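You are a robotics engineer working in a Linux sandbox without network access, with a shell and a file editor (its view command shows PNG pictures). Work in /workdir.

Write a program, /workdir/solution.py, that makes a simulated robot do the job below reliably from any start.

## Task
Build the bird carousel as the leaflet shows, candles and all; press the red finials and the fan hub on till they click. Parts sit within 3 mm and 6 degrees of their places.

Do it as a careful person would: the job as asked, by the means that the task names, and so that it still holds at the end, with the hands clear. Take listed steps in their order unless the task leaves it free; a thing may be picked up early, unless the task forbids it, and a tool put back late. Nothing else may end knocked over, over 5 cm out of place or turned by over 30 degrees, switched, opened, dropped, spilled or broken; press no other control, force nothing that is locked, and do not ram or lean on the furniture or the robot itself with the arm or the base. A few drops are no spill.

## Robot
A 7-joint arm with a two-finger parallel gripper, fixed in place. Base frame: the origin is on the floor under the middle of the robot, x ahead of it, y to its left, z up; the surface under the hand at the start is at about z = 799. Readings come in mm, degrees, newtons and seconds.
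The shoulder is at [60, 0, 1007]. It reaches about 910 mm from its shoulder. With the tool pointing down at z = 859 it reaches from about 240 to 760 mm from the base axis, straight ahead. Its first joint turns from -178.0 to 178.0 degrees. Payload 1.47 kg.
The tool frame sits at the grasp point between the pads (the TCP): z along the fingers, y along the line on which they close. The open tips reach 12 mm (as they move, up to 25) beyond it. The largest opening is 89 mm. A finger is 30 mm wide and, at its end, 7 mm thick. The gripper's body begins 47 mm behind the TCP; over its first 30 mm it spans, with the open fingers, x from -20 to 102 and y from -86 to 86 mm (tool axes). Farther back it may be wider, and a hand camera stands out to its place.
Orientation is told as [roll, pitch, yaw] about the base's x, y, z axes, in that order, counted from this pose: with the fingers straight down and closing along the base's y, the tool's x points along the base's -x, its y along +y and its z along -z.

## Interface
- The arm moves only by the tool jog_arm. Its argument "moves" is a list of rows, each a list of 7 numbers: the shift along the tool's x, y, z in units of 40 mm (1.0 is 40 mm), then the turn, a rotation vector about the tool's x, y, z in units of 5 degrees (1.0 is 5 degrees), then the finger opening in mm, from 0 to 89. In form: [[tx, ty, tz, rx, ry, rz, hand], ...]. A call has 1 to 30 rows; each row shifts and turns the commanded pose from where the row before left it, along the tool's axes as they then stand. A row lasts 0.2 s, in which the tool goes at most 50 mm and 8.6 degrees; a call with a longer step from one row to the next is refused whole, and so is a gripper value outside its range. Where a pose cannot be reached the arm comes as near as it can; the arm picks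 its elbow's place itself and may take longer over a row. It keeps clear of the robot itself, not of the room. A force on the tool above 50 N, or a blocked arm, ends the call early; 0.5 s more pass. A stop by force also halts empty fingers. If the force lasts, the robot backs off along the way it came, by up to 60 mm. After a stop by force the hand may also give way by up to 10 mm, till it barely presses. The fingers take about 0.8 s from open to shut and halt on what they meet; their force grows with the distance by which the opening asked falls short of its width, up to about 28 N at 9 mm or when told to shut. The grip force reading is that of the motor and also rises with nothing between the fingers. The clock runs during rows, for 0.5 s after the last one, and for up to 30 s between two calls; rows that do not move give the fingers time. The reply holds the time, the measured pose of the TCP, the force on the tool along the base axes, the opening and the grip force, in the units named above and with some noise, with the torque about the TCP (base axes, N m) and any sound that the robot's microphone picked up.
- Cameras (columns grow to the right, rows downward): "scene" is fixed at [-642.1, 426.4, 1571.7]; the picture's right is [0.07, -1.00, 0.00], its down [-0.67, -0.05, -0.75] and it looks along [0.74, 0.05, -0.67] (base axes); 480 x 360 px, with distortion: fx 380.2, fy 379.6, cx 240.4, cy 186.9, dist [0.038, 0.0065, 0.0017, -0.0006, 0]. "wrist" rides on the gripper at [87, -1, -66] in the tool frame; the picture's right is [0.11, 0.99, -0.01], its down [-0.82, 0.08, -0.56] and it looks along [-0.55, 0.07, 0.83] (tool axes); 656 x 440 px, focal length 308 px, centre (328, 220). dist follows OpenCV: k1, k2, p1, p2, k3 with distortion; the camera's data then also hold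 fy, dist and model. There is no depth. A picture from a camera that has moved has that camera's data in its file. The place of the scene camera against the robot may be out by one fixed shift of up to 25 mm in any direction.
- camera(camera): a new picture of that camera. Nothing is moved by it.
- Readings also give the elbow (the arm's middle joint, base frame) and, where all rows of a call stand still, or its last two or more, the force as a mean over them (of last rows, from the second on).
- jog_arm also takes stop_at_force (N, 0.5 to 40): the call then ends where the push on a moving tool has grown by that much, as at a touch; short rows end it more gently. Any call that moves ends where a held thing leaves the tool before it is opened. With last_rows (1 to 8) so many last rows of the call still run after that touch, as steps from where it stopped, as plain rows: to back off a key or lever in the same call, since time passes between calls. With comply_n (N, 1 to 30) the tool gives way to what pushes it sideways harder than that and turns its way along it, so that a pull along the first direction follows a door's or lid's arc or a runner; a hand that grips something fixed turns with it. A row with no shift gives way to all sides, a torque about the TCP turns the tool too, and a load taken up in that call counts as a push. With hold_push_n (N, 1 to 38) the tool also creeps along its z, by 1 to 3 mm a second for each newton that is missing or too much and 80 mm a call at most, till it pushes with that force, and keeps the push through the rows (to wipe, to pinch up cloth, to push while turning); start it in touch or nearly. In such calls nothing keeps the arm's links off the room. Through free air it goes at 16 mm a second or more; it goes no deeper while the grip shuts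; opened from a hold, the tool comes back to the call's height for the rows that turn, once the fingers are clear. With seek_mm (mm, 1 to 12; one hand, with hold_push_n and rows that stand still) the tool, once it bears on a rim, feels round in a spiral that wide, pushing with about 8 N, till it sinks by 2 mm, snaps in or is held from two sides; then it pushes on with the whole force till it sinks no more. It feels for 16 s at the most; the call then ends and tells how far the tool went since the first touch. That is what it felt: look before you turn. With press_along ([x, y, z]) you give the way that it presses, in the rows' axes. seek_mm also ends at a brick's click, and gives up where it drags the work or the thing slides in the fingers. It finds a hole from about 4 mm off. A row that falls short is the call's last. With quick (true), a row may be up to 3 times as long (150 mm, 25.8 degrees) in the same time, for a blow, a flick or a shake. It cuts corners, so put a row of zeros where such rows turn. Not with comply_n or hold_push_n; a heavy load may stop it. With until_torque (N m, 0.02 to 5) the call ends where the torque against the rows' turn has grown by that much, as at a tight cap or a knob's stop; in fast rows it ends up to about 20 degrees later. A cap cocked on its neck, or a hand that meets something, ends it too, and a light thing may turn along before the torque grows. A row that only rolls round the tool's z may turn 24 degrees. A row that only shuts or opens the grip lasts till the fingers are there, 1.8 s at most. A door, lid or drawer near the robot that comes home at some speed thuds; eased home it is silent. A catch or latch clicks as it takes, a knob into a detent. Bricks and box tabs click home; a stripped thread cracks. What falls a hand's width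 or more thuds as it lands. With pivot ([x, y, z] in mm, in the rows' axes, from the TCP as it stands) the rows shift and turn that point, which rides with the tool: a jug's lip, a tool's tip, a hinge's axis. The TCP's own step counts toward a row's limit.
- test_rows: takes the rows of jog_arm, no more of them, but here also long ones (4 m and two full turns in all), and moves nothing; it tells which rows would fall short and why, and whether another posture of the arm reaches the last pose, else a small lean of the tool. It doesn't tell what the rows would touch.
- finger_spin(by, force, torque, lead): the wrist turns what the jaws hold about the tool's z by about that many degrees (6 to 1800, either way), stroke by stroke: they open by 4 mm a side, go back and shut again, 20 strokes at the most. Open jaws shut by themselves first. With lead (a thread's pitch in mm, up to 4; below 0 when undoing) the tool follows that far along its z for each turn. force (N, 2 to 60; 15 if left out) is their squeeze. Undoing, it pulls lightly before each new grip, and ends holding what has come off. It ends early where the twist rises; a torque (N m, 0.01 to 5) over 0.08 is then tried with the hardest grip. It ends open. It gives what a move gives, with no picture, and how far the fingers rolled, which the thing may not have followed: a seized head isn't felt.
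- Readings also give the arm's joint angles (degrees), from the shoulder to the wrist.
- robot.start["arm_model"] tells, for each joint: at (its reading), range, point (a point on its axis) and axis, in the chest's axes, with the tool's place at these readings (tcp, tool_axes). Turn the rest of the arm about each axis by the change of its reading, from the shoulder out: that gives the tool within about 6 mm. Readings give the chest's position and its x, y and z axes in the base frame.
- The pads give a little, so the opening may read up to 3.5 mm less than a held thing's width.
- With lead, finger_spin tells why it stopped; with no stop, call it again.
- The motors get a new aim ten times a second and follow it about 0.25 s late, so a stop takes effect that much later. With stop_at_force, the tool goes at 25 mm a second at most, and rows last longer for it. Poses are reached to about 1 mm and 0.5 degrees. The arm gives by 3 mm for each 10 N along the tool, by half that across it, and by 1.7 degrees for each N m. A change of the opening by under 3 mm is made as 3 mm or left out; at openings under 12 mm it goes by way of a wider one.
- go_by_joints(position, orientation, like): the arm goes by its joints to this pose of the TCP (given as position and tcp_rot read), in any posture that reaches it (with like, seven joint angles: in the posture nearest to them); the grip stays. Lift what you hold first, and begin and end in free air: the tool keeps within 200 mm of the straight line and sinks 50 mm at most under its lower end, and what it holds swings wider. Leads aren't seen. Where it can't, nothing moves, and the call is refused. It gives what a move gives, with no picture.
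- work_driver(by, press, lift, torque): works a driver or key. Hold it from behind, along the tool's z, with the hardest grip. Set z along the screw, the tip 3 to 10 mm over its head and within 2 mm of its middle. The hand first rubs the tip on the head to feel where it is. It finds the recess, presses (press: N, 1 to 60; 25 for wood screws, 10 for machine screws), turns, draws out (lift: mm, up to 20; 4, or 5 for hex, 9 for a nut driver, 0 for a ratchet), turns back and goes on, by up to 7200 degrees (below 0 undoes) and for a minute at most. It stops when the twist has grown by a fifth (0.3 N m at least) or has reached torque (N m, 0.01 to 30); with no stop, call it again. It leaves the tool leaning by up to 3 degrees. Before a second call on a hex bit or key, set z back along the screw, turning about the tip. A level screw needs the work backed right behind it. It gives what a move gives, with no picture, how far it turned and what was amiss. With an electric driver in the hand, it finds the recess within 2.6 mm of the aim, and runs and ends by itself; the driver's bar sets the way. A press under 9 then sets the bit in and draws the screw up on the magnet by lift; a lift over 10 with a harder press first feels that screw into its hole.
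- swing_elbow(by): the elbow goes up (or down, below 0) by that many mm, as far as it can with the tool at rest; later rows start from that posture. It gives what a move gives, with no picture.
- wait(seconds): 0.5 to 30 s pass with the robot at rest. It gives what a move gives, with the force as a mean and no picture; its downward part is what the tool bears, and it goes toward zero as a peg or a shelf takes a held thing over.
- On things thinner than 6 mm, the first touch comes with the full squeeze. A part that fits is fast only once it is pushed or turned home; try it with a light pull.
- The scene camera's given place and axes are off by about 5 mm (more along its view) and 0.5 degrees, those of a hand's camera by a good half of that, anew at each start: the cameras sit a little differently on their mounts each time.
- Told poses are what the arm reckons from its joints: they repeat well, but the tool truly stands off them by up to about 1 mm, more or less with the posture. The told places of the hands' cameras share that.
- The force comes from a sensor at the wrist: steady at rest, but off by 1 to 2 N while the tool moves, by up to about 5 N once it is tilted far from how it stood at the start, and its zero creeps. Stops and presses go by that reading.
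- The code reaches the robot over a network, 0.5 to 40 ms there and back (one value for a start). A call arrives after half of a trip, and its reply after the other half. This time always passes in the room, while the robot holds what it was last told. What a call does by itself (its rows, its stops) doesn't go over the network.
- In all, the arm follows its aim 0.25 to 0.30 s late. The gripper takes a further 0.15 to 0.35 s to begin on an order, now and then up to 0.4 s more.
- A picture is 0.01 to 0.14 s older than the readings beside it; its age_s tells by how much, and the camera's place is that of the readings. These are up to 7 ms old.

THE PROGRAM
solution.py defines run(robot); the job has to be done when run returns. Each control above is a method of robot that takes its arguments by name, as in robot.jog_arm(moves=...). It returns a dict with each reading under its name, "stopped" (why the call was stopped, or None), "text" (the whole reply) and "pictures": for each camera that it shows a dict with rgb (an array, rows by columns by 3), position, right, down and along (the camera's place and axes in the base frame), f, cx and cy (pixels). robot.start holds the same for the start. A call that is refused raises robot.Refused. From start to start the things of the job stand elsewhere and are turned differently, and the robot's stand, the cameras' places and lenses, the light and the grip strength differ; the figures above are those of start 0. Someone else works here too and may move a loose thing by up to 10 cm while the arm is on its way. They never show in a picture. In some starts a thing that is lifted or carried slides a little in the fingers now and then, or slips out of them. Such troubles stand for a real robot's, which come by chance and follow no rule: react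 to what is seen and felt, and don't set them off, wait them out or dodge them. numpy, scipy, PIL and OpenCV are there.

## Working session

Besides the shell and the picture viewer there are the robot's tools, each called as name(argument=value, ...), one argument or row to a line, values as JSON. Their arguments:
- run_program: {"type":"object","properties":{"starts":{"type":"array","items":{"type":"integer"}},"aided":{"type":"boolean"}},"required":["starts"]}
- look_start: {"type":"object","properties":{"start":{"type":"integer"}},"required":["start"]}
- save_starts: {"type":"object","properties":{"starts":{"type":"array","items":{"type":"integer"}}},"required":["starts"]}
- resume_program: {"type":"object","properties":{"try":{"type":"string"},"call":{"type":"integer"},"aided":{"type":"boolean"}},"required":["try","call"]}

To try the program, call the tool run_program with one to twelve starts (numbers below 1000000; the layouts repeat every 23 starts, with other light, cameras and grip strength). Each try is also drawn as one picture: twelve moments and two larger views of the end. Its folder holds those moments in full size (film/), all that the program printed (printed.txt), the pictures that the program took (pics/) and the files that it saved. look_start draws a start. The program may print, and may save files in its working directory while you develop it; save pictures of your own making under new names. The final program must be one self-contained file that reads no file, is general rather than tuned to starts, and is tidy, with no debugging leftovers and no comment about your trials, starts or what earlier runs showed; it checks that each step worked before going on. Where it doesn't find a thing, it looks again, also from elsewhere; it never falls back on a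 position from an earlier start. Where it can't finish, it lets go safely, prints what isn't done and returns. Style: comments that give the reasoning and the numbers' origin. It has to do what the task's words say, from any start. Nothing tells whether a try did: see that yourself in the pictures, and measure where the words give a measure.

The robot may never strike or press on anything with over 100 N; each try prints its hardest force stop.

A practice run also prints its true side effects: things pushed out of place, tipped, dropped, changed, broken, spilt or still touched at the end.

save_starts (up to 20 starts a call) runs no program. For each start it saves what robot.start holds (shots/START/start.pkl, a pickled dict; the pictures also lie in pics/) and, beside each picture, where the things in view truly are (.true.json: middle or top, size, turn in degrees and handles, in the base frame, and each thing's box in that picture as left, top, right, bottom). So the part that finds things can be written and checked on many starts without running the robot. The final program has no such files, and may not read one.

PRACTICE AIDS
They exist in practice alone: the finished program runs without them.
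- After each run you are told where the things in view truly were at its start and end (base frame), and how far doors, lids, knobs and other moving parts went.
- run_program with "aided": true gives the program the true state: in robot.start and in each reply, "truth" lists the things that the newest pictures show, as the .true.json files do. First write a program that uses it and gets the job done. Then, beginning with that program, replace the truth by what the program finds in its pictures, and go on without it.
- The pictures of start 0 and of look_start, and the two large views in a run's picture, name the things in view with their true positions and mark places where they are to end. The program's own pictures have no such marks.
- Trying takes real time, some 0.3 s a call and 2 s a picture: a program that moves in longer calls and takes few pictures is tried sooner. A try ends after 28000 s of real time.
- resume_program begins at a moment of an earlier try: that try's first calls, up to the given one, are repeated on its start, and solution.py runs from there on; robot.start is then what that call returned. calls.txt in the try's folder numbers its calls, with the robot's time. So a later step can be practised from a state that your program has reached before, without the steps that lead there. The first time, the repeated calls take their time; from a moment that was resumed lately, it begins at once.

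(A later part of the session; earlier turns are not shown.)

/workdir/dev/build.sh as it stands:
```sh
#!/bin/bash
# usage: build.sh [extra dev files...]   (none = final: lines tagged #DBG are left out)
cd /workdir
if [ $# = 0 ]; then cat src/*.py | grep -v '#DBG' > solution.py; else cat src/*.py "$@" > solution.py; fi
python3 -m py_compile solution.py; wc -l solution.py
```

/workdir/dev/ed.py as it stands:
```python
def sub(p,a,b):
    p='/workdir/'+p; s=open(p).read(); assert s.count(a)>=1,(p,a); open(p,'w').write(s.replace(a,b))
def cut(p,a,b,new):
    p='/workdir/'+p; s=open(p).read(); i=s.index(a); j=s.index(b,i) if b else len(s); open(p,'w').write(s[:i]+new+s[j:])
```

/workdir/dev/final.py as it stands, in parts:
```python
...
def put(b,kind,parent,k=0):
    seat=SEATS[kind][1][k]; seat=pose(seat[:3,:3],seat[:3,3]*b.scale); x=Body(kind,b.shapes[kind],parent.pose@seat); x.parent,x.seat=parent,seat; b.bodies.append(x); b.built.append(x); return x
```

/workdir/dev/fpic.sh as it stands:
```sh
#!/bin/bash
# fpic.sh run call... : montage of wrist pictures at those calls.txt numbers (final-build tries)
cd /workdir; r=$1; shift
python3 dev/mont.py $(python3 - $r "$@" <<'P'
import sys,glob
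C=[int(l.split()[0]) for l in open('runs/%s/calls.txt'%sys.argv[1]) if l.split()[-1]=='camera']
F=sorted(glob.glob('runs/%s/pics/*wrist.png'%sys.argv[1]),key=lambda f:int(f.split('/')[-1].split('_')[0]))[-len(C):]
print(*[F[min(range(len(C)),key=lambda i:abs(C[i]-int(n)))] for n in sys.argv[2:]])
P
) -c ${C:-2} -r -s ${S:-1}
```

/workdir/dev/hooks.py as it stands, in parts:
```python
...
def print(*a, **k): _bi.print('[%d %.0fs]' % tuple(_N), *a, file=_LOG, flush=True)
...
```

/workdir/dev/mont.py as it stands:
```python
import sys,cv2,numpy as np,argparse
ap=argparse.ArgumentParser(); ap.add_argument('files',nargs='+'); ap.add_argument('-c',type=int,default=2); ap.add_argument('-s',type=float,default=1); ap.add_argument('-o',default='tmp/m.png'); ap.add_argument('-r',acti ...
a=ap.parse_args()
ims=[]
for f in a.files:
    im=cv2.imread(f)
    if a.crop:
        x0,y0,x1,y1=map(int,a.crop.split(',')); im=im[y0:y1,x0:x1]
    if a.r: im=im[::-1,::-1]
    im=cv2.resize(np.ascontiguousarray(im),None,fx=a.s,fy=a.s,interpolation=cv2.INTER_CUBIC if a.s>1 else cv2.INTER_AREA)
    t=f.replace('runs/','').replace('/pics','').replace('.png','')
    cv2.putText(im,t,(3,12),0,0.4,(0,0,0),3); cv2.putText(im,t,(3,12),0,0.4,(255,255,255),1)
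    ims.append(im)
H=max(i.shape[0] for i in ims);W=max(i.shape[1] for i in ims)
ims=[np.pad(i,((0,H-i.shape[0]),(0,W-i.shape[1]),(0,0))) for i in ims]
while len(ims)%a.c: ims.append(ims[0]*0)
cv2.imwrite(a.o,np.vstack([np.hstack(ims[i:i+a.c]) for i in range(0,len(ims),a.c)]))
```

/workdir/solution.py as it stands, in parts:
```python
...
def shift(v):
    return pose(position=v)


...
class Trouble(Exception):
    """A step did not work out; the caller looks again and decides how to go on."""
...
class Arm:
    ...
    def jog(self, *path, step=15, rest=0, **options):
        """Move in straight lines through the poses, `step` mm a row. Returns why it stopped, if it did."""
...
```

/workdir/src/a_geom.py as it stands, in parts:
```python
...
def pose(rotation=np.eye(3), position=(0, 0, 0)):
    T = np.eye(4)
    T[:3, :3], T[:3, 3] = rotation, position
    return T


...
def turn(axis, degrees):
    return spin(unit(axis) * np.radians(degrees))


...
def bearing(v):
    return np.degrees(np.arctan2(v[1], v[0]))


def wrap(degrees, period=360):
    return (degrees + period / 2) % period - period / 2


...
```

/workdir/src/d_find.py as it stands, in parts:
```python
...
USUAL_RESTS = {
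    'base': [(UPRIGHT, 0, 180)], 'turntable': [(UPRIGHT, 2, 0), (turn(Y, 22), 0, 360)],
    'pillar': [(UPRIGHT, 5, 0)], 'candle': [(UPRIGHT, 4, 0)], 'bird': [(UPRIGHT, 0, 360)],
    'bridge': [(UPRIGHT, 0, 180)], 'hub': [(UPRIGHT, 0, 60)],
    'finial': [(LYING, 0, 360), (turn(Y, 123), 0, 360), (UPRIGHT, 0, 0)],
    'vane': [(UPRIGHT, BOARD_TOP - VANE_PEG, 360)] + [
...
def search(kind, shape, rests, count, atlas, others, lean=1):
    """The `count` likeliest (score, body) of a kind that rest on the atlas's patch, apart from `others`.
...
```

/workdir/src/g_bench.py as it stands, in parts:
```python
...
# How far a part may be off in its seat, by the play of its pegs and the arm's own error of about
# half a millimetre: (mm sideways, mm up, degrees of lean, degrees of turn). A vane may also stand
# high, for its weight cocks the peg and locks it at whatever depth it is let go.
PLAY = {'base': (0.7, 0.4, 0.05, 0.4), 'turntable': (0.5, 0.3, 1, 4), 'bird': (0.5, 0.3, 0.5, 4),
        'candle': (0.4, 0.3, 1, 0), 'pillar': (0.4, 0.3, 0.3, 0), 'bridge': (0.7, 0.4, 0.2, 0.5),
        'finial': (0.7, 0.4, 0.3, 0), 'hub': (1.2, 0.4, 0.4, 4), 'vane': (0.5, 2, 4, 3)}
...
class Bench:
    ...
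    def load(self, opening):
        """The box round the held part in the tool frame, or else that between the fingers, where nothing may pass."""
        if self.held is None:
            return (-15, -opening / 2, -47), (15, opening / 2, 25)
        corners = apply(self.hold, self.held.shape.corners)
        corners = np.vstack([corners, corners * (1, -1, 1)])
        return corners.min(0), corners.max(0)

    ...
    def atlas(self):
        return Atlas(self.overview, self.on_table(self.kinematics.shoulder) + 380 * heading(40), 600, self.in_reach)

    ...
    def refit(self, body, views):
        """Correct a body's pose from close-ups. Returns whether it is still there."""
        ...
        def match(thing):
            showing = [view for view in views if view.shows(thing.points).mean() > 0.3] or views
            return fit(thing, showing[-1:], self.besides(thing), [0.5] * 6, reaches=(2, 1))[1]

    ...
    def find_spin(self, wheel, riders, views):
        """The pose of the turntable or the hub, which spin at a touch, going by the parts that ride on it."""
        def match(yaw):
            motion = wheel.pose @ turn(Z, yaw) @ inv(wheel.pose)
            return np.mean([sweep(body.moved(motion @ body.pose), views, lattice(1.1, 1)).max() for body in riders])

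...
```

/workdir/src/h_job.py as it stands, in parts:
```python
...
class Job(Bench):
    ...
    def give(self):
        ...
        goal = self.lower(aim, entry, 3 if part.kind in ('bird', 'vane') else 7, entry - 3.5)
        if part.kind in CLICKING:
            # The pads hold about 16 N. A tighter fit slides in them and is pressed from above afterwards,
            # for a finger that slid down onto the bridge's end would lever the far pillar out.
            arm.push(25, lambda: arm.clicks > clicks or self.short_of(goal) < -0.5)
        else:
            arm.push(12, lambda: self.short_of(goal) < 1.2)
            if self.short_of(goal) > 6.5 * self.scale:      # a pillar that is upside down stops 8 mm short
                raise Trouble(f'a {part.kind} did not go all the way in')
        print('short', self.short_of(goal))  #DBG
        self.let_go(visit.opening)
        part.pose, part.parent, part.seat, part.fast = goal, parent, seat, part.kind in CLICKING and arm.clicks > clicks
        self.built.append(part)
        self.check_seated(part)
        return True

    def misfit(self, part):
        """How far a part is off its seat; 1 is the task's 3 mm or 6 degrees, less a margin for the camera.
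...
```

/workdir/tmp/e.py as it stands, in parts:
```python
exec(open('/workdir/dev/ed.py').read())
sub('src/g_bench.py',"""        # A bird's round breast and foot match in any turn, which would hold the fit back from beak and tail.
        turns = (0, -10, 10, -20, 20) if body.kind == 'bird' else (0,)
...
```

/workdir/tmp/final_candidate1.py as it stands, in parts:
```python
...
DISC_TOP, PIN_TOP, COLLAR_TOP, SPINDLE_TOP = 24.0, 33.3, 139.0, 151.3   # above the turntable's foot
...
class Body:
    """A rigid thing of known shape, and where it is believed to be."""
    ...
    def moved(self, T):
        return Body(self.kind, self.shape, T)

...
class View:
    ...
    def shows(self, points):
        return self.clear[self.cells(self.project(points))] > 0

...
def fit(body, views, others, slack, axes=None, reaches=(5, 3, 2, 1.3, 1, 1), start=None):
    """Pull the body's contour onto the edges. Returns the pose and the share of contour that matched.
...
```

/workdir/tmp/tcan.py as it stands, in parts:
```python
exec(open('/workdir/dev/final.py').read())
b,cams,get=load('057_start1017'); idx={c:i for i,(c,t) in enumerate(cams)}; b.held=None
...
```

```bash
cd /workdir && sed -n '252,259p' runs/057_start1017/calls.txt | tr '\n' ';'; echo; sed -n '227,233p' runs/057_start1017/calls.txt | tr '\n' ';'; echo; grep -a -A6 "lower candle" runs/054_start232/log.txt | cut -c1-170 | head -16; python3 - <<'E'
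import glob,re,collections,numpy as np
S=collections.defaultdict(list)
for f in sorted(glob.glob('/workdir/runs/0[345]*/log.txt')):
    k=None;p=[]
    for l in open(f,errors='ignore'):
        m=re.search(r'lower (\w+) ',l)
        if m: k=m.group(1); p=[]
        if 'push [' in l: p.append(l.strip())
        m=re.search(r'short (-?[\d.]+)',l)
        if m and k: S[k].append((float(m.group(1)),len(p),f.split('/')[-2]))
for k,v in S.items():
    a=np.array([x[0] for x in v]); print(k,len(a),np.percentile(a,[1,50,90,99,100]).round(1),'pushed',sum(x[1]>0 for x in v),[(round(x[0],1),x[1],x[2]) for x in sorted(v)[-3:]])
E
```

```text
252 430.2 s camera;253 433.0 s jog_arm;254 434.0 s jog_arm;255 437.8 s jog_arm;256 439.4 s jog_arm;257 441.8 s jog_arm;258 444.0 s jog_arm;259 444.0 s camera;
227 387.6 s camera;228 390.4 s jog_arm;229 394.2 s jog_arm;230 395.0 s jog_arm;231 396.6 s jog_arm;232 398.8 s jog_arm;233 398.9 s camera;
[307 538s] lower candle 0 [0. 0.] before [ 0.07  0.07 15.75] after [0.07 0.07 0.45] entry 12.6
[308 538s] short 0.4468023229751452
[311 542s]    refit base m 0.80 d [ 0.05  0.12 -0.2 ] r [-0.01 -0.   -0.03] -> [335.45 406.38 799.94] z[-0.  0.  1.] yaw -1.1
[311 542s]    refit base m 0.80 d [-0.01  0.02 -0.04] r [-0.01 -0.    0.  ] -> [335.43 406.4  799.9 ] z[-0.  0.  1.] yaw -1.1
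[311 542s]    refit candle m 0.72 d [0.24 0.35 0.02] r [-0.43  0.26 -0.  ] -> [375.69 356.72 817.55] z[0.   0.01 1.  ] yaw 103.9
[311 542s] seated candle [ 0.11 -0.14  0.02] [ 0.36  0.35 -0.  ]
[311 542s] SNAP
--
[332 575s] lower candle 0 [0. 0.] before [-0.1  -0.01 15.84] after [0.32 0.45 0.74] entry 12.6
[333 576s] short 0.7379474530538346
[336 580s]    refit base m 0.84 d [ 0.09 -0.05  0.05] r [0.01 0.   0.03] -> [335.42 406.22 800.17] z[-0.  0.  1.] yaw -1.1
[336 580s]    refit base m 0.84 d [0.01 0.   0.01] r [0.   0.   0.01] -> [335.43 406.22 800.18] z[-0.  0.  1.] yaw -1.1
[336 580s]    refit candle m 0.72 d [-0.08 -0.22  0.03] r [ 0.23 -0.18  0.  ] -> [377.5  454.37 817.71] z[-0.01 -0.    1.  ] yaw 133.9
[336 580s] seated candle [-0.08  0.07  0.04] [-0.29 -0.04  0.  ]
[336 580s] SNAP
--
vane 247 [-0.8  0.7  1.6  4.1  5.1] pushed 30 [(4.2, 0, '048_start79'), (4.7, 0, '048_start76'), (5.1, 0, '048_start71')]
turntable 52 [-0.3  0.7  1.2  1.8  1.8] pushed 3 [(1.4, 0, '054_start238'), (1.7, 0, '045_start24'), (1.8, 0, '045_start29')]
bird 106 [-0.8  0.3  0.9  1.5  1.7] pushed 1 [(1.5, 0, '048_start71'), (1.5, 0, '048_start85'), (1.7, 0, '038_start5')]
candle 192 [-0.5  0.4  0.9  1.5  2.7] pushed 15 [(1.4, 4, '044_start4'), (2.4, 4, '044_start4'), (2.7, 0, '036_start14')]
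pillar 95 [-0.8  0.1  0.7  2.   9.4] pushed 1 [(1.3, 0, '038_start21'), (1.5, 0, '038_start2'), (9.4, 3, '044_start1')]
bridge 46 [-0.5  0.2  1.4  3.   4. ] pushed 2 [(1.6, 1, '038_start22'), (1.8, 0, '036_start15'), (4.0, 5, '044_start1')]
finial 91 [-2.2 -0.4  0.5  1.1  2.1] pushed 91 [(0.8, 3, '046_start50'), (1.0, 2, '054_start265'), (2.1, 8, '044_start1')]
hub 42 [-5.3 -0.4  0.4  1.2  1.6] pushed 42 [(0.6, 4, '054_start216'), (0.6, 4, '039_start7'), (1.6, 5, '038_start5')]
```

```bash
cd /workdir && C=3 S=0.8 dev/fpic.sh 057_start1017 220 227 233 245 252 259
```

```text
(no output)
```

View /workdir/tmp/m.png

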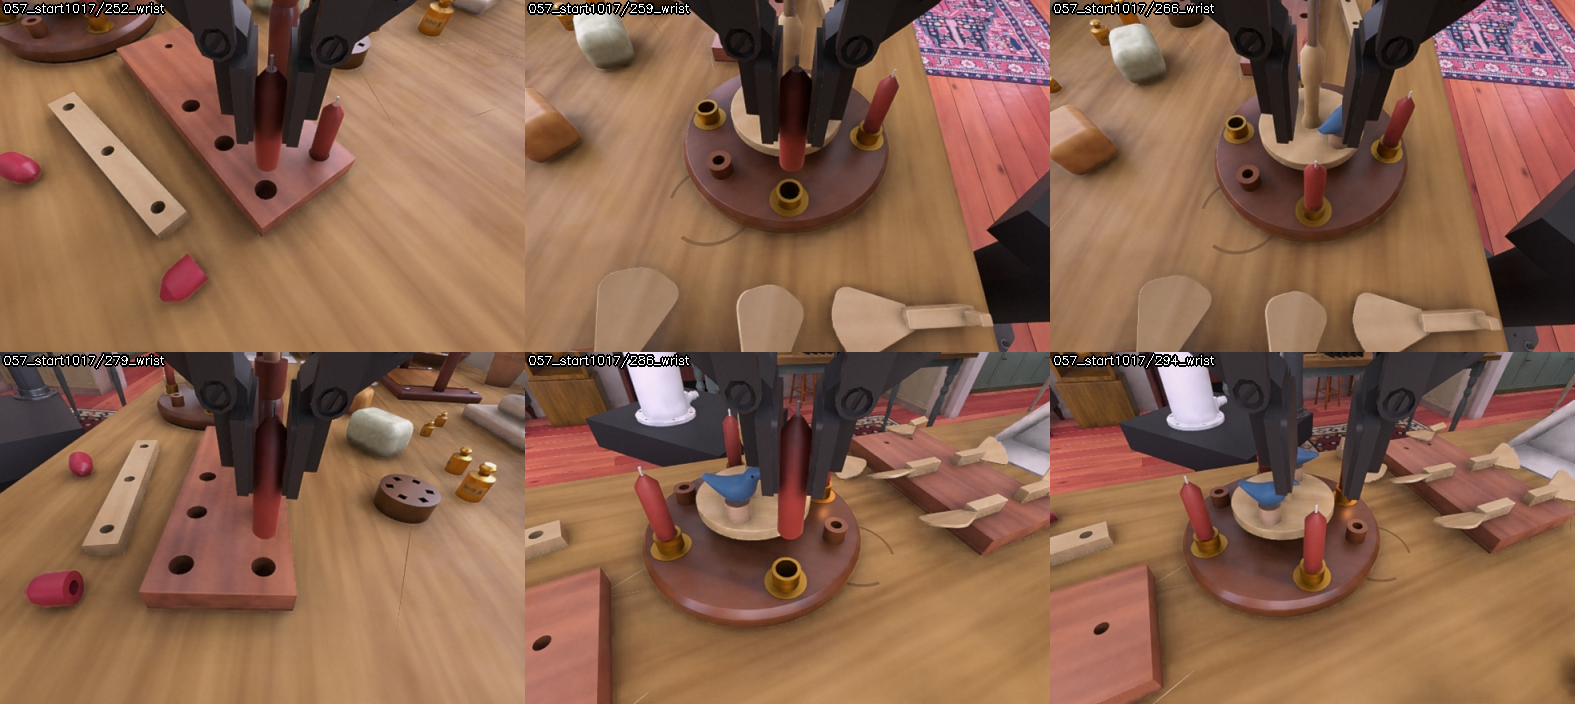

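```bash
cd /workdir && grep -a -B3 -A6 "short 2.[67]" runs/036_start14/log.txt | cut -c1-170; python3 - <<'E'
import pickle,re
n=[int(re.match(r'\[(\d+)',l).group(1)) for l in open('/workdir/runs/036_start14/log.txt') if re.search('short 2.[67]',l)][0]
for c in pickle.load(open('/workdir/runs/036_start14/calls.pkl','rb')):
    if n-3<=c[0]<=n+2: print(str(c)[:520])
E
sed -n 1,12p dev/tr.py
```

```text
[263 446s]    refit base m 0.73 d [-0.01 -0.02 -0.  ] r [-0.03  0.05  0.01] -> [421.23 409.09 803.07] z[0. 0. 1.] yaw 107.0
[263 446s]    confirm base m 0.82 d [ 0.06  0.23 -0.1 ] r [ 0.02 -0.03 -0.02] -> [421.3  409.33 802.98] z[0. 0. 1.] yaw 107.0
[265 452s] lower candle 0 [0. 0.] before [ 0.07 -0.04 16.74] after [-0.13 -0.24  0.94] entry 13.3 False
[266 454s] short 2.7360631971806697
[269 458s]    refit base m 0.81 d [-0.02 -0.25  0.64] r [ 0.   -0.01 -0.01] -> [421.22 408.84 803.72] z[0. 0. 1.] yaw 107.0
[269 458s]    refit base m 0.82 d [0.03 0.03 0.06] r [ 0.   -0.01 -0.01] -> [421.26 408.88 803.77] z[0. 0. 1.] yaw 107.0
[269 458s]    refit candle m 0.60 d [-0.23 -0.2   0.1 ] r [ 0.27 -0.38 -0.  ] -> [457.91 465.3  822.15] z[-0.01 -0.    1.  ] yaw 137.0
[269 458s] seated candle [-0.01  0.07  0.1 ] [-0.46  0.09  0.  ]
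[269 458s] SNAP
[269 458s] PLAN 0.5s seat grasp [-3.4   0.   55.54] z[ 0.26  0.   -0.97] yaw 180.0 w 13.1 costs 0.0 0.4 0.1 lean 15 15 open 18 [ 15.  19.   0. 114.  17.  38. 124.] [  60.
(263, 'camera', {'camera': 'wrist'}, {'stopped': None, 'text': 'taken', 'taken': '', 'truth': [{'name': 'carousel turntable', 'centre': [422.0, 409.0, 900.0], 'size': [86.0, 86.0, 154.0], 'yaw': 102.0, 'tilt': 0, 'foot_top_z': [823.0, 977.0]}, {'name': 'little blue bird', 'centre': [393.0, 403.0, 868.0], 'size': [44.0, 17.0, 40.0], 'yaw': -76.0, 'tilt': 0, 'foot_top_z': [848.0, 887.0]}, {'name': 'little blue bird', 'centre': [451.0, 415.0, 868.0], 'size': [44.0, 17.0, 40.0], 'yaw': 99.0, 'tilt': 0, 'foot_top_z': [8
(264, 'jog_arm', {'moves': [[0.042076751678264655, -0.0012937193852849305, 0.16274606243696893, -0.0002957168531911049, -0.013304343565405208, 0.0006993330207554986, 0.0], [0.04226559601876687, -0.0013004922412342523, 0.16269706725534547, -0.000295716853190964, -0.013304343565405321, 0.0006993330207541935, 0.0], [0.042454382933723875, -0.0013072753530806835, 0.16264785267948695, -0.0002957168531913591, -0.01330434356540496, 0.0006993330207555126, 0.0], [0.04264311216781778, -0.0013140687116433014, 0.162598418775968
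(265, 'jog_arm', {'moves': [[0.007639941600056943, 1.171168519249477e-05, 0.02830990075917157, -1.7558992216825783e-16, 1.767222440061383e-16, -7.19601199001411e-16, 0.0], [0.007639941600055522, 1.1711685193205312e-05, 0.028309900759177255, -1.7558992216825783e-16, 1.767222440061383e-16, -7.19601199001411e-16, 0.0], [0.007639941600055522, 1.1711685193205312e-05, 0.02830990075917157, -1.7558992216825783e-16, 1.767222440061383e-16, -7.19601199001411e-16, 0.0], [0.007639941600055522, 1.1711685193205312e-05, 0.02830990
(266, 'jog_arm', {'moves': [[-0.028249510588874215, -3.1870197666705736e-06, -0.05156146737350866, -0.03828951988811256, 0.06054058722302165, -0.050697913680953555, 0.0]]}, {'stopped': None, 'text': "time: 453.6\nposition: [460.2, 467.2, 878.6]\ntcp_rot: [0.1, -14.8, -147.7]\nft_force: [-0.8, 1.0, 0.0]\ntorque: [-0.06, -0.19, 0.05]\nfinger_gap: 13.2\nfinger_force: 25.2\njoint angles: [46.7, 47.7, 2.1, 59.9, 2.4, 86.7, 15.6]\nelbow: [231.0, 184.9, 1166.1]\njoints allow a turn about the tool's z of: [170.0, -200.0]\n
(267, 'jog_arm', {'moves': [[1.4210854715202005e-15, 7.105427357601002e-16, 0.0, 9.468905377225759e-17, -3.145913619669925e-16, 2.058054521072899e-16, 21.2], [1.4210854715202005e-15, 7.105427357601002e-16, 0.0, 9.468905377225759e-17, -3.145913619669925e-16, 2.058054521072899e-16, 21.2], [1.4210854715202005e-15, 7.105427357601002e-16, 0.0, 9.468905377225759e-17, -3.145913619669925e-16, 2.058054521072899e-16, 21.2]]}, {'stopped': None, 'text': "time: 456.0\nposition: [460.1, 467.1, 877.6]\ntcp_rot: [0.1, -14.8, -147.
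(268, 'jog_arm', {'moves': [[0.0, 0.0, -0.23214285714285837, 9.468905377225759e-17, -3.145913619669925e-16, 2.058054521072899e-16, 21.2], [2.842170943040401e-15, 0.0, -0.2321428571428612, 9.468905377225759e-17, -3.145913619669925e-16, 2.058054521072899e-16, 21.2], [1.4210854715202005e-15, 7.105427357601002e-16, -0.2321428571428555, 9.468905377225759e-17, -3.145913619669925e-16, 2.058054521072899e-16, 21.2], [2.842170943040401e-15, 7.105427357601002e-16, -0.2321428571428555, 9.468905377225759e-17, -3.145913619669925
# tr.py run word from to : true places of things whose name holds the word, whenever they change
import pickle,sys
last=None
for n,name,k,d in pickle.load(open('/workdir/runs/%s/calls.pkl'%sys.argv[1],'rb')):
    if int(sys.argv[3])<=n<=int(sys.argv[4]) and name=='camera' and 'truth' in d:
        s=' | '.join('%s %s y%d t%d'%(t['name'].split()[-1][:4],[int(x) for x in t['centre']],t.get('yaw',0),t.get('tilt',0)) for t in d['truth'] if any(w in t['name'] for w in sys.argv[2].split(',')))
        if s and s!=last: print(n,s)
        last=s or last
```

```bash
cd /workdir && python3 - <<'E'
exec(open('/workdir/dev/ed.py').read())
sub('src/h_job.py','''                raise Trouble(f'a {part.kind} did not go all the way in')
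''','''                raise Trouble(f'a {part.kind} did not go all the way in')
            if part.kind in ('candle', 'pillar'):       # easing off can lift a rod by 2 mm, and it may stay cocked there
                arm.jog(shift(-2 * Z) @ arm.aim)
''')
sub('src/g_bench.py',"'candle': (0.4, 0.3, 1, 0)","'candle': (0.4, 2, 1, 0)")
sub('src/g_bench.py','''degrees of turn). A vane may also stand
# high, for its weight cocks the peg and locks it at whatever depth it is let go.''','''degrees of turn). A vane or a candle may
# also stand high, for its weight cocks it and locks it at whatever depth it is let go.''')
E
dev/build.sh; cp solution.py tmp/solution_059.py
```

```text
2292 solution.py
```

run_program(
  starts=[1018,1019,1020,1021,1022,1023],
)

```text
start 1018: the program ran to its end; ended at 1844 s after 1175 calls; force stops 0; side effects: none; picture: runs/059_start1018/film.png
truly, at the start (base frame, mm): carousel turntable middle [646.0, 202.0, 875.0], turned -6.0 degrees; little blue bird middle [336.0, 375.0, 819.0], turned -134.0 degrees; little blue bird middle [620.0, 26.0, 819.0], turned -65.0 degrees; turned pillar middle [495.0, 146.0, 868.0], turned 148.0 degrees; turned pillar middle [525.0, 109.0, 868.0], turned 132.0 degrees; bridge bar middle [363.0, 60.0, 805.0], turned -45.0 degrees; fan vane middle [-4.0, 327.0, 806.0], turned -56.0 degrees; fan vane middle [50.0, 466.0, 821.0], turned 136.0 degrees; fan vane middle [63.0, 530.0, 810.0], turned -156.0 degrees; fan vane middle [77.0, 335.0, 821.0], turned -45.0 degrees; fan vane middle [129.0, 385.0, 821.0], turned -46.0 degrees; fan vane middle [181.0, 435.0, 821.0], turned -46.0 degrees; little red candle middle [457.0, 117.0, 832.0], turned 53.0 degrees; little red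 candle middle [487.0, 79.0, 832.0], turned 8.0 degrees; little red candle middle [516.0, 41.0, 832.0], turned 64.0 degrees; little red candle middle [554.0, 71.0, 832.0], turned 110.0 degrees
truly, at the end (base frame, mm): carousel turntable middle [249.0, 277.0, 894.0], turned 141.0 degrees; little blue bird middle [230.0, 254.0, 862.0], turned -36.0 degrees; little blue bird middle [266.0, 299.0, 862.0], turned 142.0 degrees; turned pillar middle [298.0, 237.0, 882.0], turned 63.0 degrees; turned pillar middle [200.0, 318.0, 882.0], turned 140.0 degrees; bridge bar middle [249.0, 278.0, 931.0], turned 141.0 degrees; fan vane middle [240.0, 224.0, 976.0], turned -99.0 degrees; fan vane middle [199.0, 258.0, 976.0], turned -159.0 degrees; fan vane middle [257.0, 329.0, 976.0], turned 81.0 degrees; fan vane middle [208.0, 310.0, 976.0], turned 141.0 degrees; fan vane middle [290.0, 244.0, 976.0], turned -39.0 degrees; fan vane middle [298.0, 296.0, 976.0], turned 21.0 degrees; little red candle middle [314.0, 290.0, 847.0], turned -139.0 degrees; little red candle middle [249.0, 343.0, 847.0], turned -150.0 degrees; little red candle middle [184.0, 265.0, 847.0], turned -4.0 degrees; little red candle middle [249.0, 211.0, 847.0], turned 99.0 degrees
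Looking again: the fingers did not close on a turntable as they should.
Looking again: a turntable is not where it was.
Looking again: the arm fell short of a pose.
The carousel is built.

start 1019: the program ran to its end; ended at 2017 s after 1209 calls; force stops 0; side effects: none; picture: runs/059_start1019/film.png
truly, at the start (base frame, mm): carousel turntable middle [424.0, 158.0, 873.0], turned -133.0 degrees; little blue bird middle [615.0, 214.0, 825.0], turned 180.0 degrees; little blue bird middle [721.0, 77.0, 825.0], turned -140.0 degrees; turned pillar middle [541.0, 168.0, 871.0], turned 95.0 degrees; turned pillar middle [572.0, 135.0, 871.0], turned 38.0 degrees; bridge bar middle [451.0, 47.0, 812.0], turned 124.0 degrees; fan vane middle [123.0, 483.0, 827.0], turned 130.0 degrees; fan vane middle [174.0, 526.0, 827.0], turned 130.0 degrees; fan vane middle [191.0, 402.0, 827.0], turned -50.0 degrees; fan vane middle [273.0, 460.0, 813.0], turned 53.0 degrees; little red candle middle [509.0, 137.0, 838.0], turned -130.0 degrees; little red candle middle [539.0, 104.0, 838.0], turned 58.0 degrees; little red candle middle [570.0, 72.0, 838.0], turned 33.0 degrees; little red candle middle [602.0, 102.0, 838.0], turned -164.0 degrees; red finial middle [687.0, 179.0, 816.0], turned -45.0 degrees; red finial middle [600.0, -55.0, 816.0], turned 49.0 degrees
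truly, at the end (base frame, mm): carousel turntable middle [361.0, 292.0, 896.0], turned 106.0 degrees; little blue bird middle [335.0, 285.0, 866.0], turned -76.0 degrees; turned pillar middle [345.0, 351.0, 884.0], turned -67.0 degrees; turned pillar middle [375.0, 234.0, 884.0], turned -147.0 degrees; bridge bar middle [361.0, 293.0, 930.0], turned 104.0 degrees; fan vane middle [311.0, 298.0, 972.0], turned 173.0 degrees; fan vane middle [410.0, 287.0, 972.0], turned -7.0 degrees; fan vane middle [341.0, 338.0, 972.0], turned 113.0 degrees; fan vane middle [331.0, 253.0, 972.0], turned -127.0 degrees; fan vane middle [380.0, 247.0, 972.0], turned -67.0 degrees; fan vane middle [390.0, 332.0, 972.0], turned 53.0 degrees; little red candle middle [416.0, 266.0, 851.0], turned -16.0 degrees; little red candle middle [325.0, 243.0, 851.0], turned 69.0 degrees; little red candle middle [397.0, 342.0, 851.0], turned 164.0 degrees; little red candle middle [305.0, 319.0, 851.0], turned 22.0 degrees; red finial middle [345.0, 351.0, 946.0], turned 159.0 degrees
The carousel is built.

start 1020: the program ran to its end; ended at 1639 s after 1024 calls; force stops 0; side effects: none; picture: runs/059_start1020/film.png
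truly, at the start (base frame, mm): carousel turntable middle [494.0, 278.0, 889.0], turned 86.0 degrees; little blue bird middle [714.0, 113.0, 828.0], turned -156.0 degrees; little blue bird middle [349.0, 477.0, 828.0], turned -144.0 degrees; turned pillar middle [569.0, 233.0, 877.0], turned -30.0 degrees; turned pillar middle [601.0, 198.0, 877.0], turned 140.0 degrees; bridge bar middle [318.0, 158.0, 815.0], turned -56.0 degrees; fan vane middle [1.0, 521.0, 818.0], turned -84.0 degrees; fan vane middle [88.0, 585.0, 830.0], turned 132.0 degrees; fan vane middle [141.0, 632.0, 830.0], turned 132.0 degrees; fan vane middle [85.0, 421.0, 815.0], turned -46.0 degrees; fan vane middle [233.0, 510.0, 815.0], turned -176.0 degrees; fan vane middle [138.0, 326.0, 815.0], turned 113.0 degrees; little red candle middle [534.0, 200.0, 842.0], turned 69.0 degrees; little red candle middle [567.0, 166.0, 842.0], turned -100.0 degrees; little red candle middle [599.0, 131.0, 842.0], turned 92.0 degrees; little red candle middle [634.0, 163.0, 842.0], turned 97.0 degrees
truly, at the end (base frame, mm): carousel turntable middle [274.0, 359.0, 902.0], turned 148.0 degrees; little blue bird middle [289.0, 383.0, 871.0], turned 147.0 degrees; little blue bird middle [259.0, 335.0, 871.0], turned -34.0 degrees; turned pillar middle [325.0, 322.0, 891.0], turned -65.0 degrees; turned pillar middle [222.0, 395.0, 891.0], turned 164.0 degrees; bridge bar middle [273.0, 359.0, 939.0], turned -35.0 degrees; fan vane middle [230.0, 387.0, 983.0], turned 147.0 degrees; fan vane middle [271.0, 306.0, 983.0], turned -93.0 degrees; fan vane middle [227.0, 335.0, 983.0], turned -153.0 degrees; fan vane middle [320.0, 383.0, 983.0], turned 27.0 degrees; fan vane middle [276.0, 411.0, 983.0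], turned 87.0 degrees; fan vane middle [318.0, 331.0, 983.0], turned -33.0 degrees; little red candle middle [268.0, 424.0, 856.0], turned -75.0 degrees; little red candle middle [337.0, 376.0, 856.0], turned 30.0 degrees; little red candle middle [211.0, 341.0, 856.0], turned 48.0 degrees; little red candle middle [280.0, 294.0, 856.0], turned 60.0 degrees
The carousel is built.

start 1021: the program ran to its end; ended at 1594 s after 994 calls; force stops 0; side effects: none; picture: runs/059_start1021/film.png
truly, at the start (base frame, mm): carousel turntable middle [745.0, 125.0, 881.0], turned -122.0 degrees; little blue bird middle [646.0, 349.0, 826.0], turned -143.0 degrees; little blue bird middle [522.0, 29.0, 826.0], turned 70.0 degrees; turned pillar middle [567.0, 260.0, 874.0], turned -97.0 degrees; turned pillar middle [594.0, 220.0, 874.0], turned 5.0 degrees; bridge bar middle [482.0, 166.0, 812.0], turned -64.0 degrees; fan vane middle [117.0, 526.0, 827.0], turned 140.0 degrees; fan vane middle [273.0, 266.0, 813.0], turned -66.0 degrees; fan vane middle [213.0, 687.0, 818.0], turned -170.0 degrees; fan vane middle [300.0, 575.0, 828.0], turned 103.0 degrees; fan vane middle [249.0, 509.0, 827.0], turned -40.0 degrees; fan vane middle [118.0, 443.0, 813.0], turned 107.0 degrees; little red candle middle [528.0, 233.0, 839.0], turned 34.0 degrees; little red candle middle [554.0, 194.0, 839.0], turned 51.0 degrees; little red candle middle [581.0, 155.0, 839.0], turned 135.0 degrees; little red candle middle [620.0, 181.0, 839.0], turned -127.0 degrees
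truly, at the end (base frame, mm): carousel turntable middle [372.0, 414.0, 900.0], turned -97.0 degrees; little blue bird middle [400.0, 411.0, 868.0], turned 81.0 degrees; little blue bird middle [344.0, 417.0, 868.0], turned -96.0 degrees; turned pillar middle [380.0, 477.0, 888.0], turned 118.0 degrees; turned pillar middle [364.0, 351.0, 888.0], turned 22.0 degrees; bridge bar middle [372.0, 414.0, 936.0], turned 83.0 degrees; fan vane middle [378.0, 466.0, 981.0], turned 84.0 degrees; fan vane middle [420.0, 435.0, 981.0], turned 24.0 degrees; fan vane middle [366.0, 362.0, 981.0], turned -96.0 degrees; fan vane middle [414.0, 383.0, 981.0], turned -36.0 degrees; fan vane middle [324.0, 393.0, 981.0], turned -156.0 degrees; fan vane middle [330.0, 446.0, 981.0], turned 144.0 degrees; little red candle middle [317.0, 379.0, 853.0], turned 71.0 degrees; little red candle middle [426.0, 449.0, 853.0], turned -152.0 degrees; little red candle middle [417.0, 367.0, 853.0], turned -127.0 degrees; little red candle middle [327.0, 462.0, 853.0], turned 46.0 degrees
Looking again: the arm fell short of a pose.
Looking again: the arm fell short of a pose.
The carousel is built.

start 1022: the program ran to its end; ended at 1494 s after 984 calls; force stops 0; side effects: none; picture: runs/059_start1022/film.png
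truly, at the start (base frame, mm): carousel turntable middle [489.0, 256.0, 882.0], turned -93.0 degrees; little blue bird middle [737.0, 298.0, 824.0], turned 147.0 degrees; little blue bird middle [656.0, 46.0, 824.0], turned 170.0 degrees; turned pillar middle [566.0, 220.0, 871.0], turned 44.0 degrees; turned pillar middle [601.0, 190.0, 871.0], turned -106.0 degrees; bridge bar middle [453.0, 151.0, 810.0], turned 126.0 degrees; fan vane middle [61.0, 524.0, 816.0], turned -53.0 degrees; fan vane middle [441.0, 478.0, 811.0], turned 144.0 degrees; fan vane middle [215.0, 626.0, 826.0], turned 123.0 degrees; fan vane middle [181.0, 450.0, 814.0], turned 34.0 degrees; fan vane middle [216.0, 497.0, 826.0], turned -57.0 degrees; fan vane middle [309.0, 538.0, 811.0], turned -146.0 degrees; little red candle middle [536.0, 185.0, 837.0], turned -75.0 degrees; little red candle middle [570.0, 155.0, 837.0], turned 80.0 degrees; little red candle middle [605.0, 125.0, 837.0], turned -163.0 degrees; little red candle middle [635.0, 159.0, 837.0], turned -6.0 degrees
truly, at the end (base frame, mm): carousel turntable middle [362.0, 349.0, 896.0], turned -74.0 degrees; little blue bird middle [336.0, 341.0, 865.0], turned -75.0 degrees; little blue bird middle [388.0, 357.0, 865.0], turned 106.0 degrees; turned pillar middle [346.0, 408.0, 884.0], turned -18.0 degrees; turned pillar middle [377.0, 290.0, 884.0], turned 51.0 degrees; bridge bar middle [362.0, 349.0, 931.0], turned 105.0 degrees; fan vane middle [375.0, 300.0, 975.0], turned -76.0 degrees; fan vane middle [350.0, 398.0, 975.0], turned 104.0 degrees; fan vane middle [398.0, 385.0, 975.0], turned 44.0 degrees; fan vane middle [325.0, 313.0, 975.0], turned -136.0 degrees; fan vane middle [411.0, 335.0, 975.0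], turned -16.0 degrees; fan vane middle [313.0, 363.0, 975.0], turned 164.0 degrees; little red candle middle [304.0, 376.0, 850.0], turned -163.0 degrees; little red candle middle [326.0, 297.0, 850.0], turned 121.0 degrees; little red candle middle [398.0, 401.0, 850.0], turned -13.0 degrees; little red candle middle [419.0, 322.0, 850.0], turned 29.0 degrees
Looking again: the held thing left the tool; the commanded pose is now the measured one.
The carousel is built.

start 1023: the program ran to its end; ended at 1264 s after 832 calls; force stops 0; side effects: none; picture: runs/059_start1023/film.png
truly, at the start (base frame, mm): carousel turntable middle [572.0, 349.0, 868.0], turned 53.0 degrees; little blue bird middle [677.0, 405.0, 811.0], turned -173.0 degrees; little blue bird middle [564.0, 90.0, 811.0], turned -110.0 degrees; turned pillar middle [637.0, 296.0, 857.0], turned 69.0 degrees; turned pillar middle [663.0, 259.0, 857.0], turned 123.0 degrees; bridge bar middle [425.0, 197.0, 797.0], turned 125.0 degrees; fan vane middle [56.0, 519.0, 798.0], turned 101.0 degrees; fan vane middle [133.0, 586.0, 812.0], turned 146.0 degrees; fan vane middle [473.0, 472.0, 798.0], turned -40.0 degrees; fan vane middle [184.0, 470.0, 812.0], turned -34.0 degrees; fan vane middle [222.0, 526.0, 812.0], turned -34.0 degrees; fan vane middle [167.0, 646.0, 807.0], turned -111.0 degrees; little red candle middle [600.0, 270.0, 823.0], turned -77.0 degrees; little red candle middle [626.0, 233.0, 823.0], turned -37.0 degrees; little red candle middle [652.0, 195.0, 823.0], turned -76.0 degrees; little red candle middle [689.0, 221.0, 823.0], turned -81.0 degrees
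truly, at the end (base frame, mm): carousel turntable middle [335.0, 367.0, 882.0], turned 166.0 degrees; little blue bird middle [329.0, 340.0, 851.0], turned -13.0 degrees; little blue bird middle [341.0, 394.0, 851.0], turned 166.0 degrees; turned pillar middle [277.0, 383.0, 870.0], turned 54.0 degrees; turned pillar middle [394.0, 351.0, 870.0], turned -150.0 degrees; bridge bar middle [335.0, 368.0, 916.0], turned 165.0 degrees; fan vane middle [300.0, 331.0, 959.0], turned -134.0 degrees; fan vane middle [286.0, 379.0, 959.0], turned 166.0 degrees; fan vane middle [384.0, 355.0, 959.0], turned -14.0 degrees; fan vane middle [349.0, 319.0, 959.0], turned -74.0 degrees; fan vane middle [370.0, 403.0, 959.0], turned 46.0 degrees; fan vane middle [321.0, 415.0, 959.0], turned 106.0 degrees; little red candle middle [284.0, 331.0, 837.0], turned -62.0 degrees; little red candle middle [309.0, 423.0, 837.0], turned -145.0 degrees; little red candle middle [386.0, 403.0, 837.0], turned 57.0 degrees; little red candle middle [362.0, 310.0, 837.0], turned -69.0 degrees
The carousel is built.
```

```bash
cd /workdir; python3 dev/mont.py $(for s in 1018 1019 1020 1021 1022 1023; do ls runs/059_start$s/pics/*wrist.png | sort -t/ -k4 -n | tail -3 | sed -n '1p;3p'; done) -c 4 -r -s 0.7
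```

```text
(no output)
```

View /workdir/tmp/m.png

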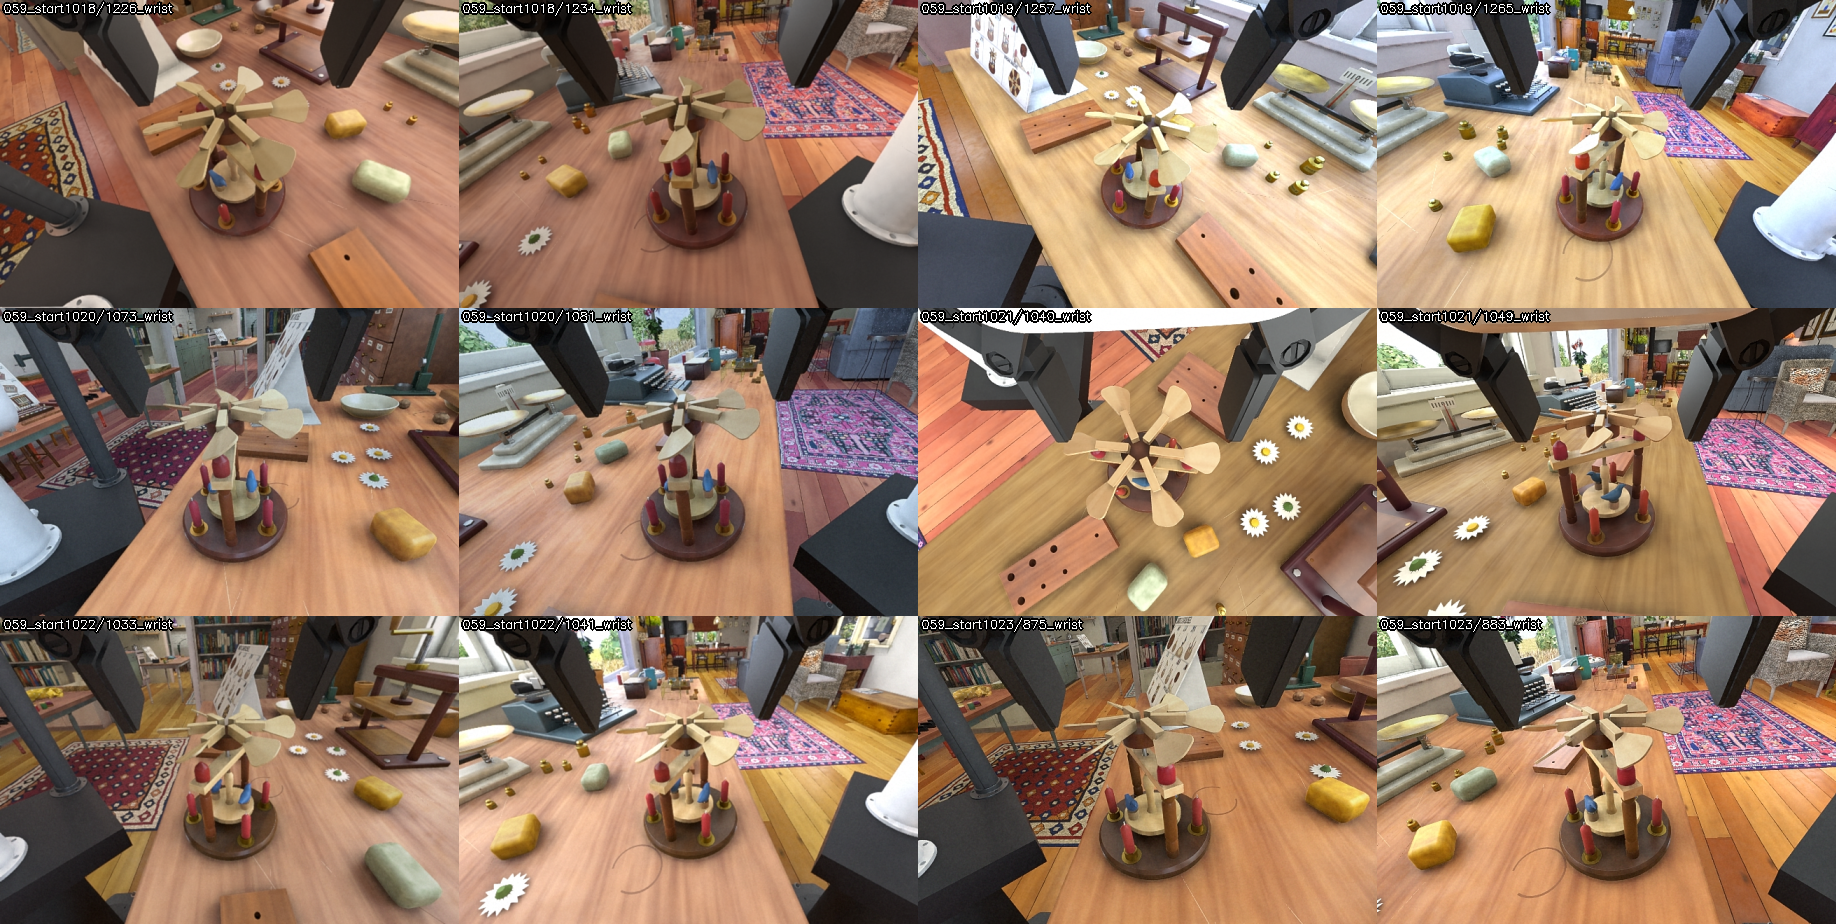

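```bash
cd /workdir && python3 dev/mont.py $(ls runs/059_start1019/pics/*wrist.png | sort -t/ -k4 -n | tail -4 | sed -n '1p;3p') -c 2 -r -s 1.2; cat > tmp/t1019.py <<'E'
exec(open('/workdir/dev/final.py').read())
b,cams,get=load('059_start1019'); b.held=None
tt=put(b,'turntable',b.base); tt.pose=tt.pose@turn(Z,wrap(106-bearing(tt.pose[:3,0]),180)); B=[put(b,'bird',tt,k) for k in (0,1)]
[put(b,'candle',b.base,k) for k in range(4)]; [put(b,'pillar',b.base,k) for k in range(2)]; put(b,'bridge',b.base)
V=[get(i) for i in range(len(cams)-4,len(cams))]
for x in B: print(b.refit(x,V),x.middle,b.misfit(x))
E
python3 tmp/t1019.py
```

```text
seated bird [-0.24 -0.01  0.04] [ 0.06 -0.08 -0.51]
True [333.72 284.41 865.24] 0.112561139646136
seated bird [-0.16 -0.09  0.08] [-0.04 -0.09 -3.53]
True [385.77 300.03 865.28] 0.7836723393618078
```

View /workdir/tmp/m.png

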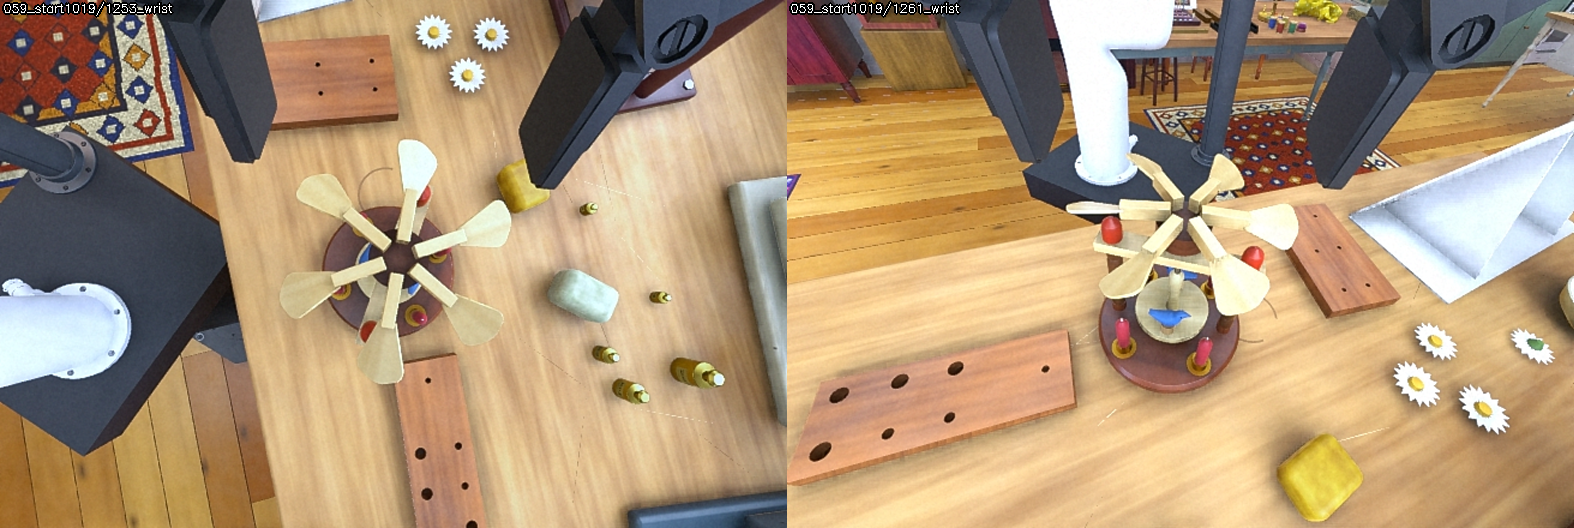

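```bash
cd /workdir && cat > tmp/t1019b.py <<'E'
exec(open('/workdir/dev/final.py').read())
b,cams,get=load('059_start1019'); b.held=None
tt=put(b,'turntable',b.base); tt.pose=tt.pose@turn(Z,wrap(106-bearing(tt.pose[:3,0]),180)); B=[put(b,'bird',tt,k) for k in (0,1)]
[put(b,'candle',b.base,k) for k in range(4)]; [put(b,'pillar',b.base,k) for k in range(2)]; put(b,'bridge',b.base)
oth=list(b.bodies); H=Body('hub',b.shapes['hub'],tt.pose@shift(COLLAR_TOP*b.scale*Z))
n=0
for i in range(80,len(cams)):
    v=get(i)
    if not v.shows(H.points).any(): continue
    r=max((fit(H.moved(H.pose@turn(Z,a)),[v],oth,(1.2,1.2,.4,.4,.4,4),H.pose)for a in (0,-15,15,30)),key=lambda r:r[1])
    if r[1]>0.6 or n:
        if not n: first=i
        n+=1
        T=b.find_spin(tt,B,[v])
        print(cams[i],'hub %.1f m %.2f'%(bearing(r[0][:3,0]),r[1]),'tt %.1f'%bearing(T[:3,0]))
    if n>9: break
for i in (first-2,first-1): print(cams[i],'tt %.1f'%bearing(b.find_spin(tt,B,[get(i)])[:3,0]))
print([c for c,t in cams[first-5:first+1]])
E
python3 tmp/t1019b.py
```

```text
(801, 1357.0) hub 113.1 m 0.93 tt 104.4
(830, 1405.9) hub 113.2 m 0.93 tt 104.0
(832, 1407.7) hub 113.1 m 0.90 tt 104.1
(840, 1420.3) hub 113.2 m 0.79 tt 104.1
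(845, 1425.3) hub 113.4 m 0.84 tt 105.3
(873, 1470.8) hub 113.0 m 0.83 tt 104.3
(875, 1472.6) hub 113.1 m 0.79 tt 104.6
(882, 1484.0) hub 113.0 m 0.74 tt 104.9
(887, 1489.3) hub 112.9 m 0.68 tt 104.5
(915, 1530.5) hub 113.4 m 0.75 tt 104.7
(787, 1339.5) tt 104.4
(789, 1341.3) tt 104.0
[775, 777, 781, 787, 789, 801]
```

```bash
cd /workdir && C=3 S=0.9 dev/fpic.sh 059_start1019 775 777 781 787 789 801; cat > tmp/t1019c.py <<'E'
exec(open('/workdir/dev/final.py').read())
b,cams,get=load('059_start1019'); b.held=None; idx={c:i for i,(c,t) in enumerate(cams)}
s,H=search('hub',b.shapes['hub'],USUAL_RESTS['hub'],1,b.atlas(),b.bodies)[0]; print(s,H.middle,bearing(H.pose[:3,0]))
V=[get(idx[775]),get(idx[777])]
for a in (0,-15,15,30,-7,7,22,37):
    T,m=fit(H.moved(H.pose@turn(Z,a)),V,b.bodies,(4,4,.3,.4,.4,8),None,(8,4,3,2,1.3,1,1)); print(a,T[:3,3],'%.1f %.2f'%(bearing(T[:3,0]),m))
for c in (777,781,789,801): T=get(idx[c]).tool; print(c,'%.1f'%bearing(T[:3,1]),T[:3,2])
E
python3 tmp/t1019c.py
```

```text
0.8579415497788705 [339.9  131.5  816.16] 30.291942612439875
0 [340.25 131.31 807.97] 30.3 0.85
-15 [340.26 131.29 807.97] 30.2 0.85
15 [340.25 131.31 807.97] 30.4 0.85
30 [340.29 131.35 807.88] 52.8 0.53
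-7 [340.26 131.3  807.97] 30.3 0.85
7 [340.25 131.31 807.96] 30.3 0.85
22 [340.29 131.35 807.87] 52.4 0.53
37 [340.32 131.4  807.83] 68.1 0.54
777 177.7 [ 0.   -0.01 -1.  ]
781 177.7 [ 0.   -0.02 -1.  ]
789 72.8 [-0.02 -0.   -1.  ]
801 73.1 [-0.01 -0.01 -1.  ]
```

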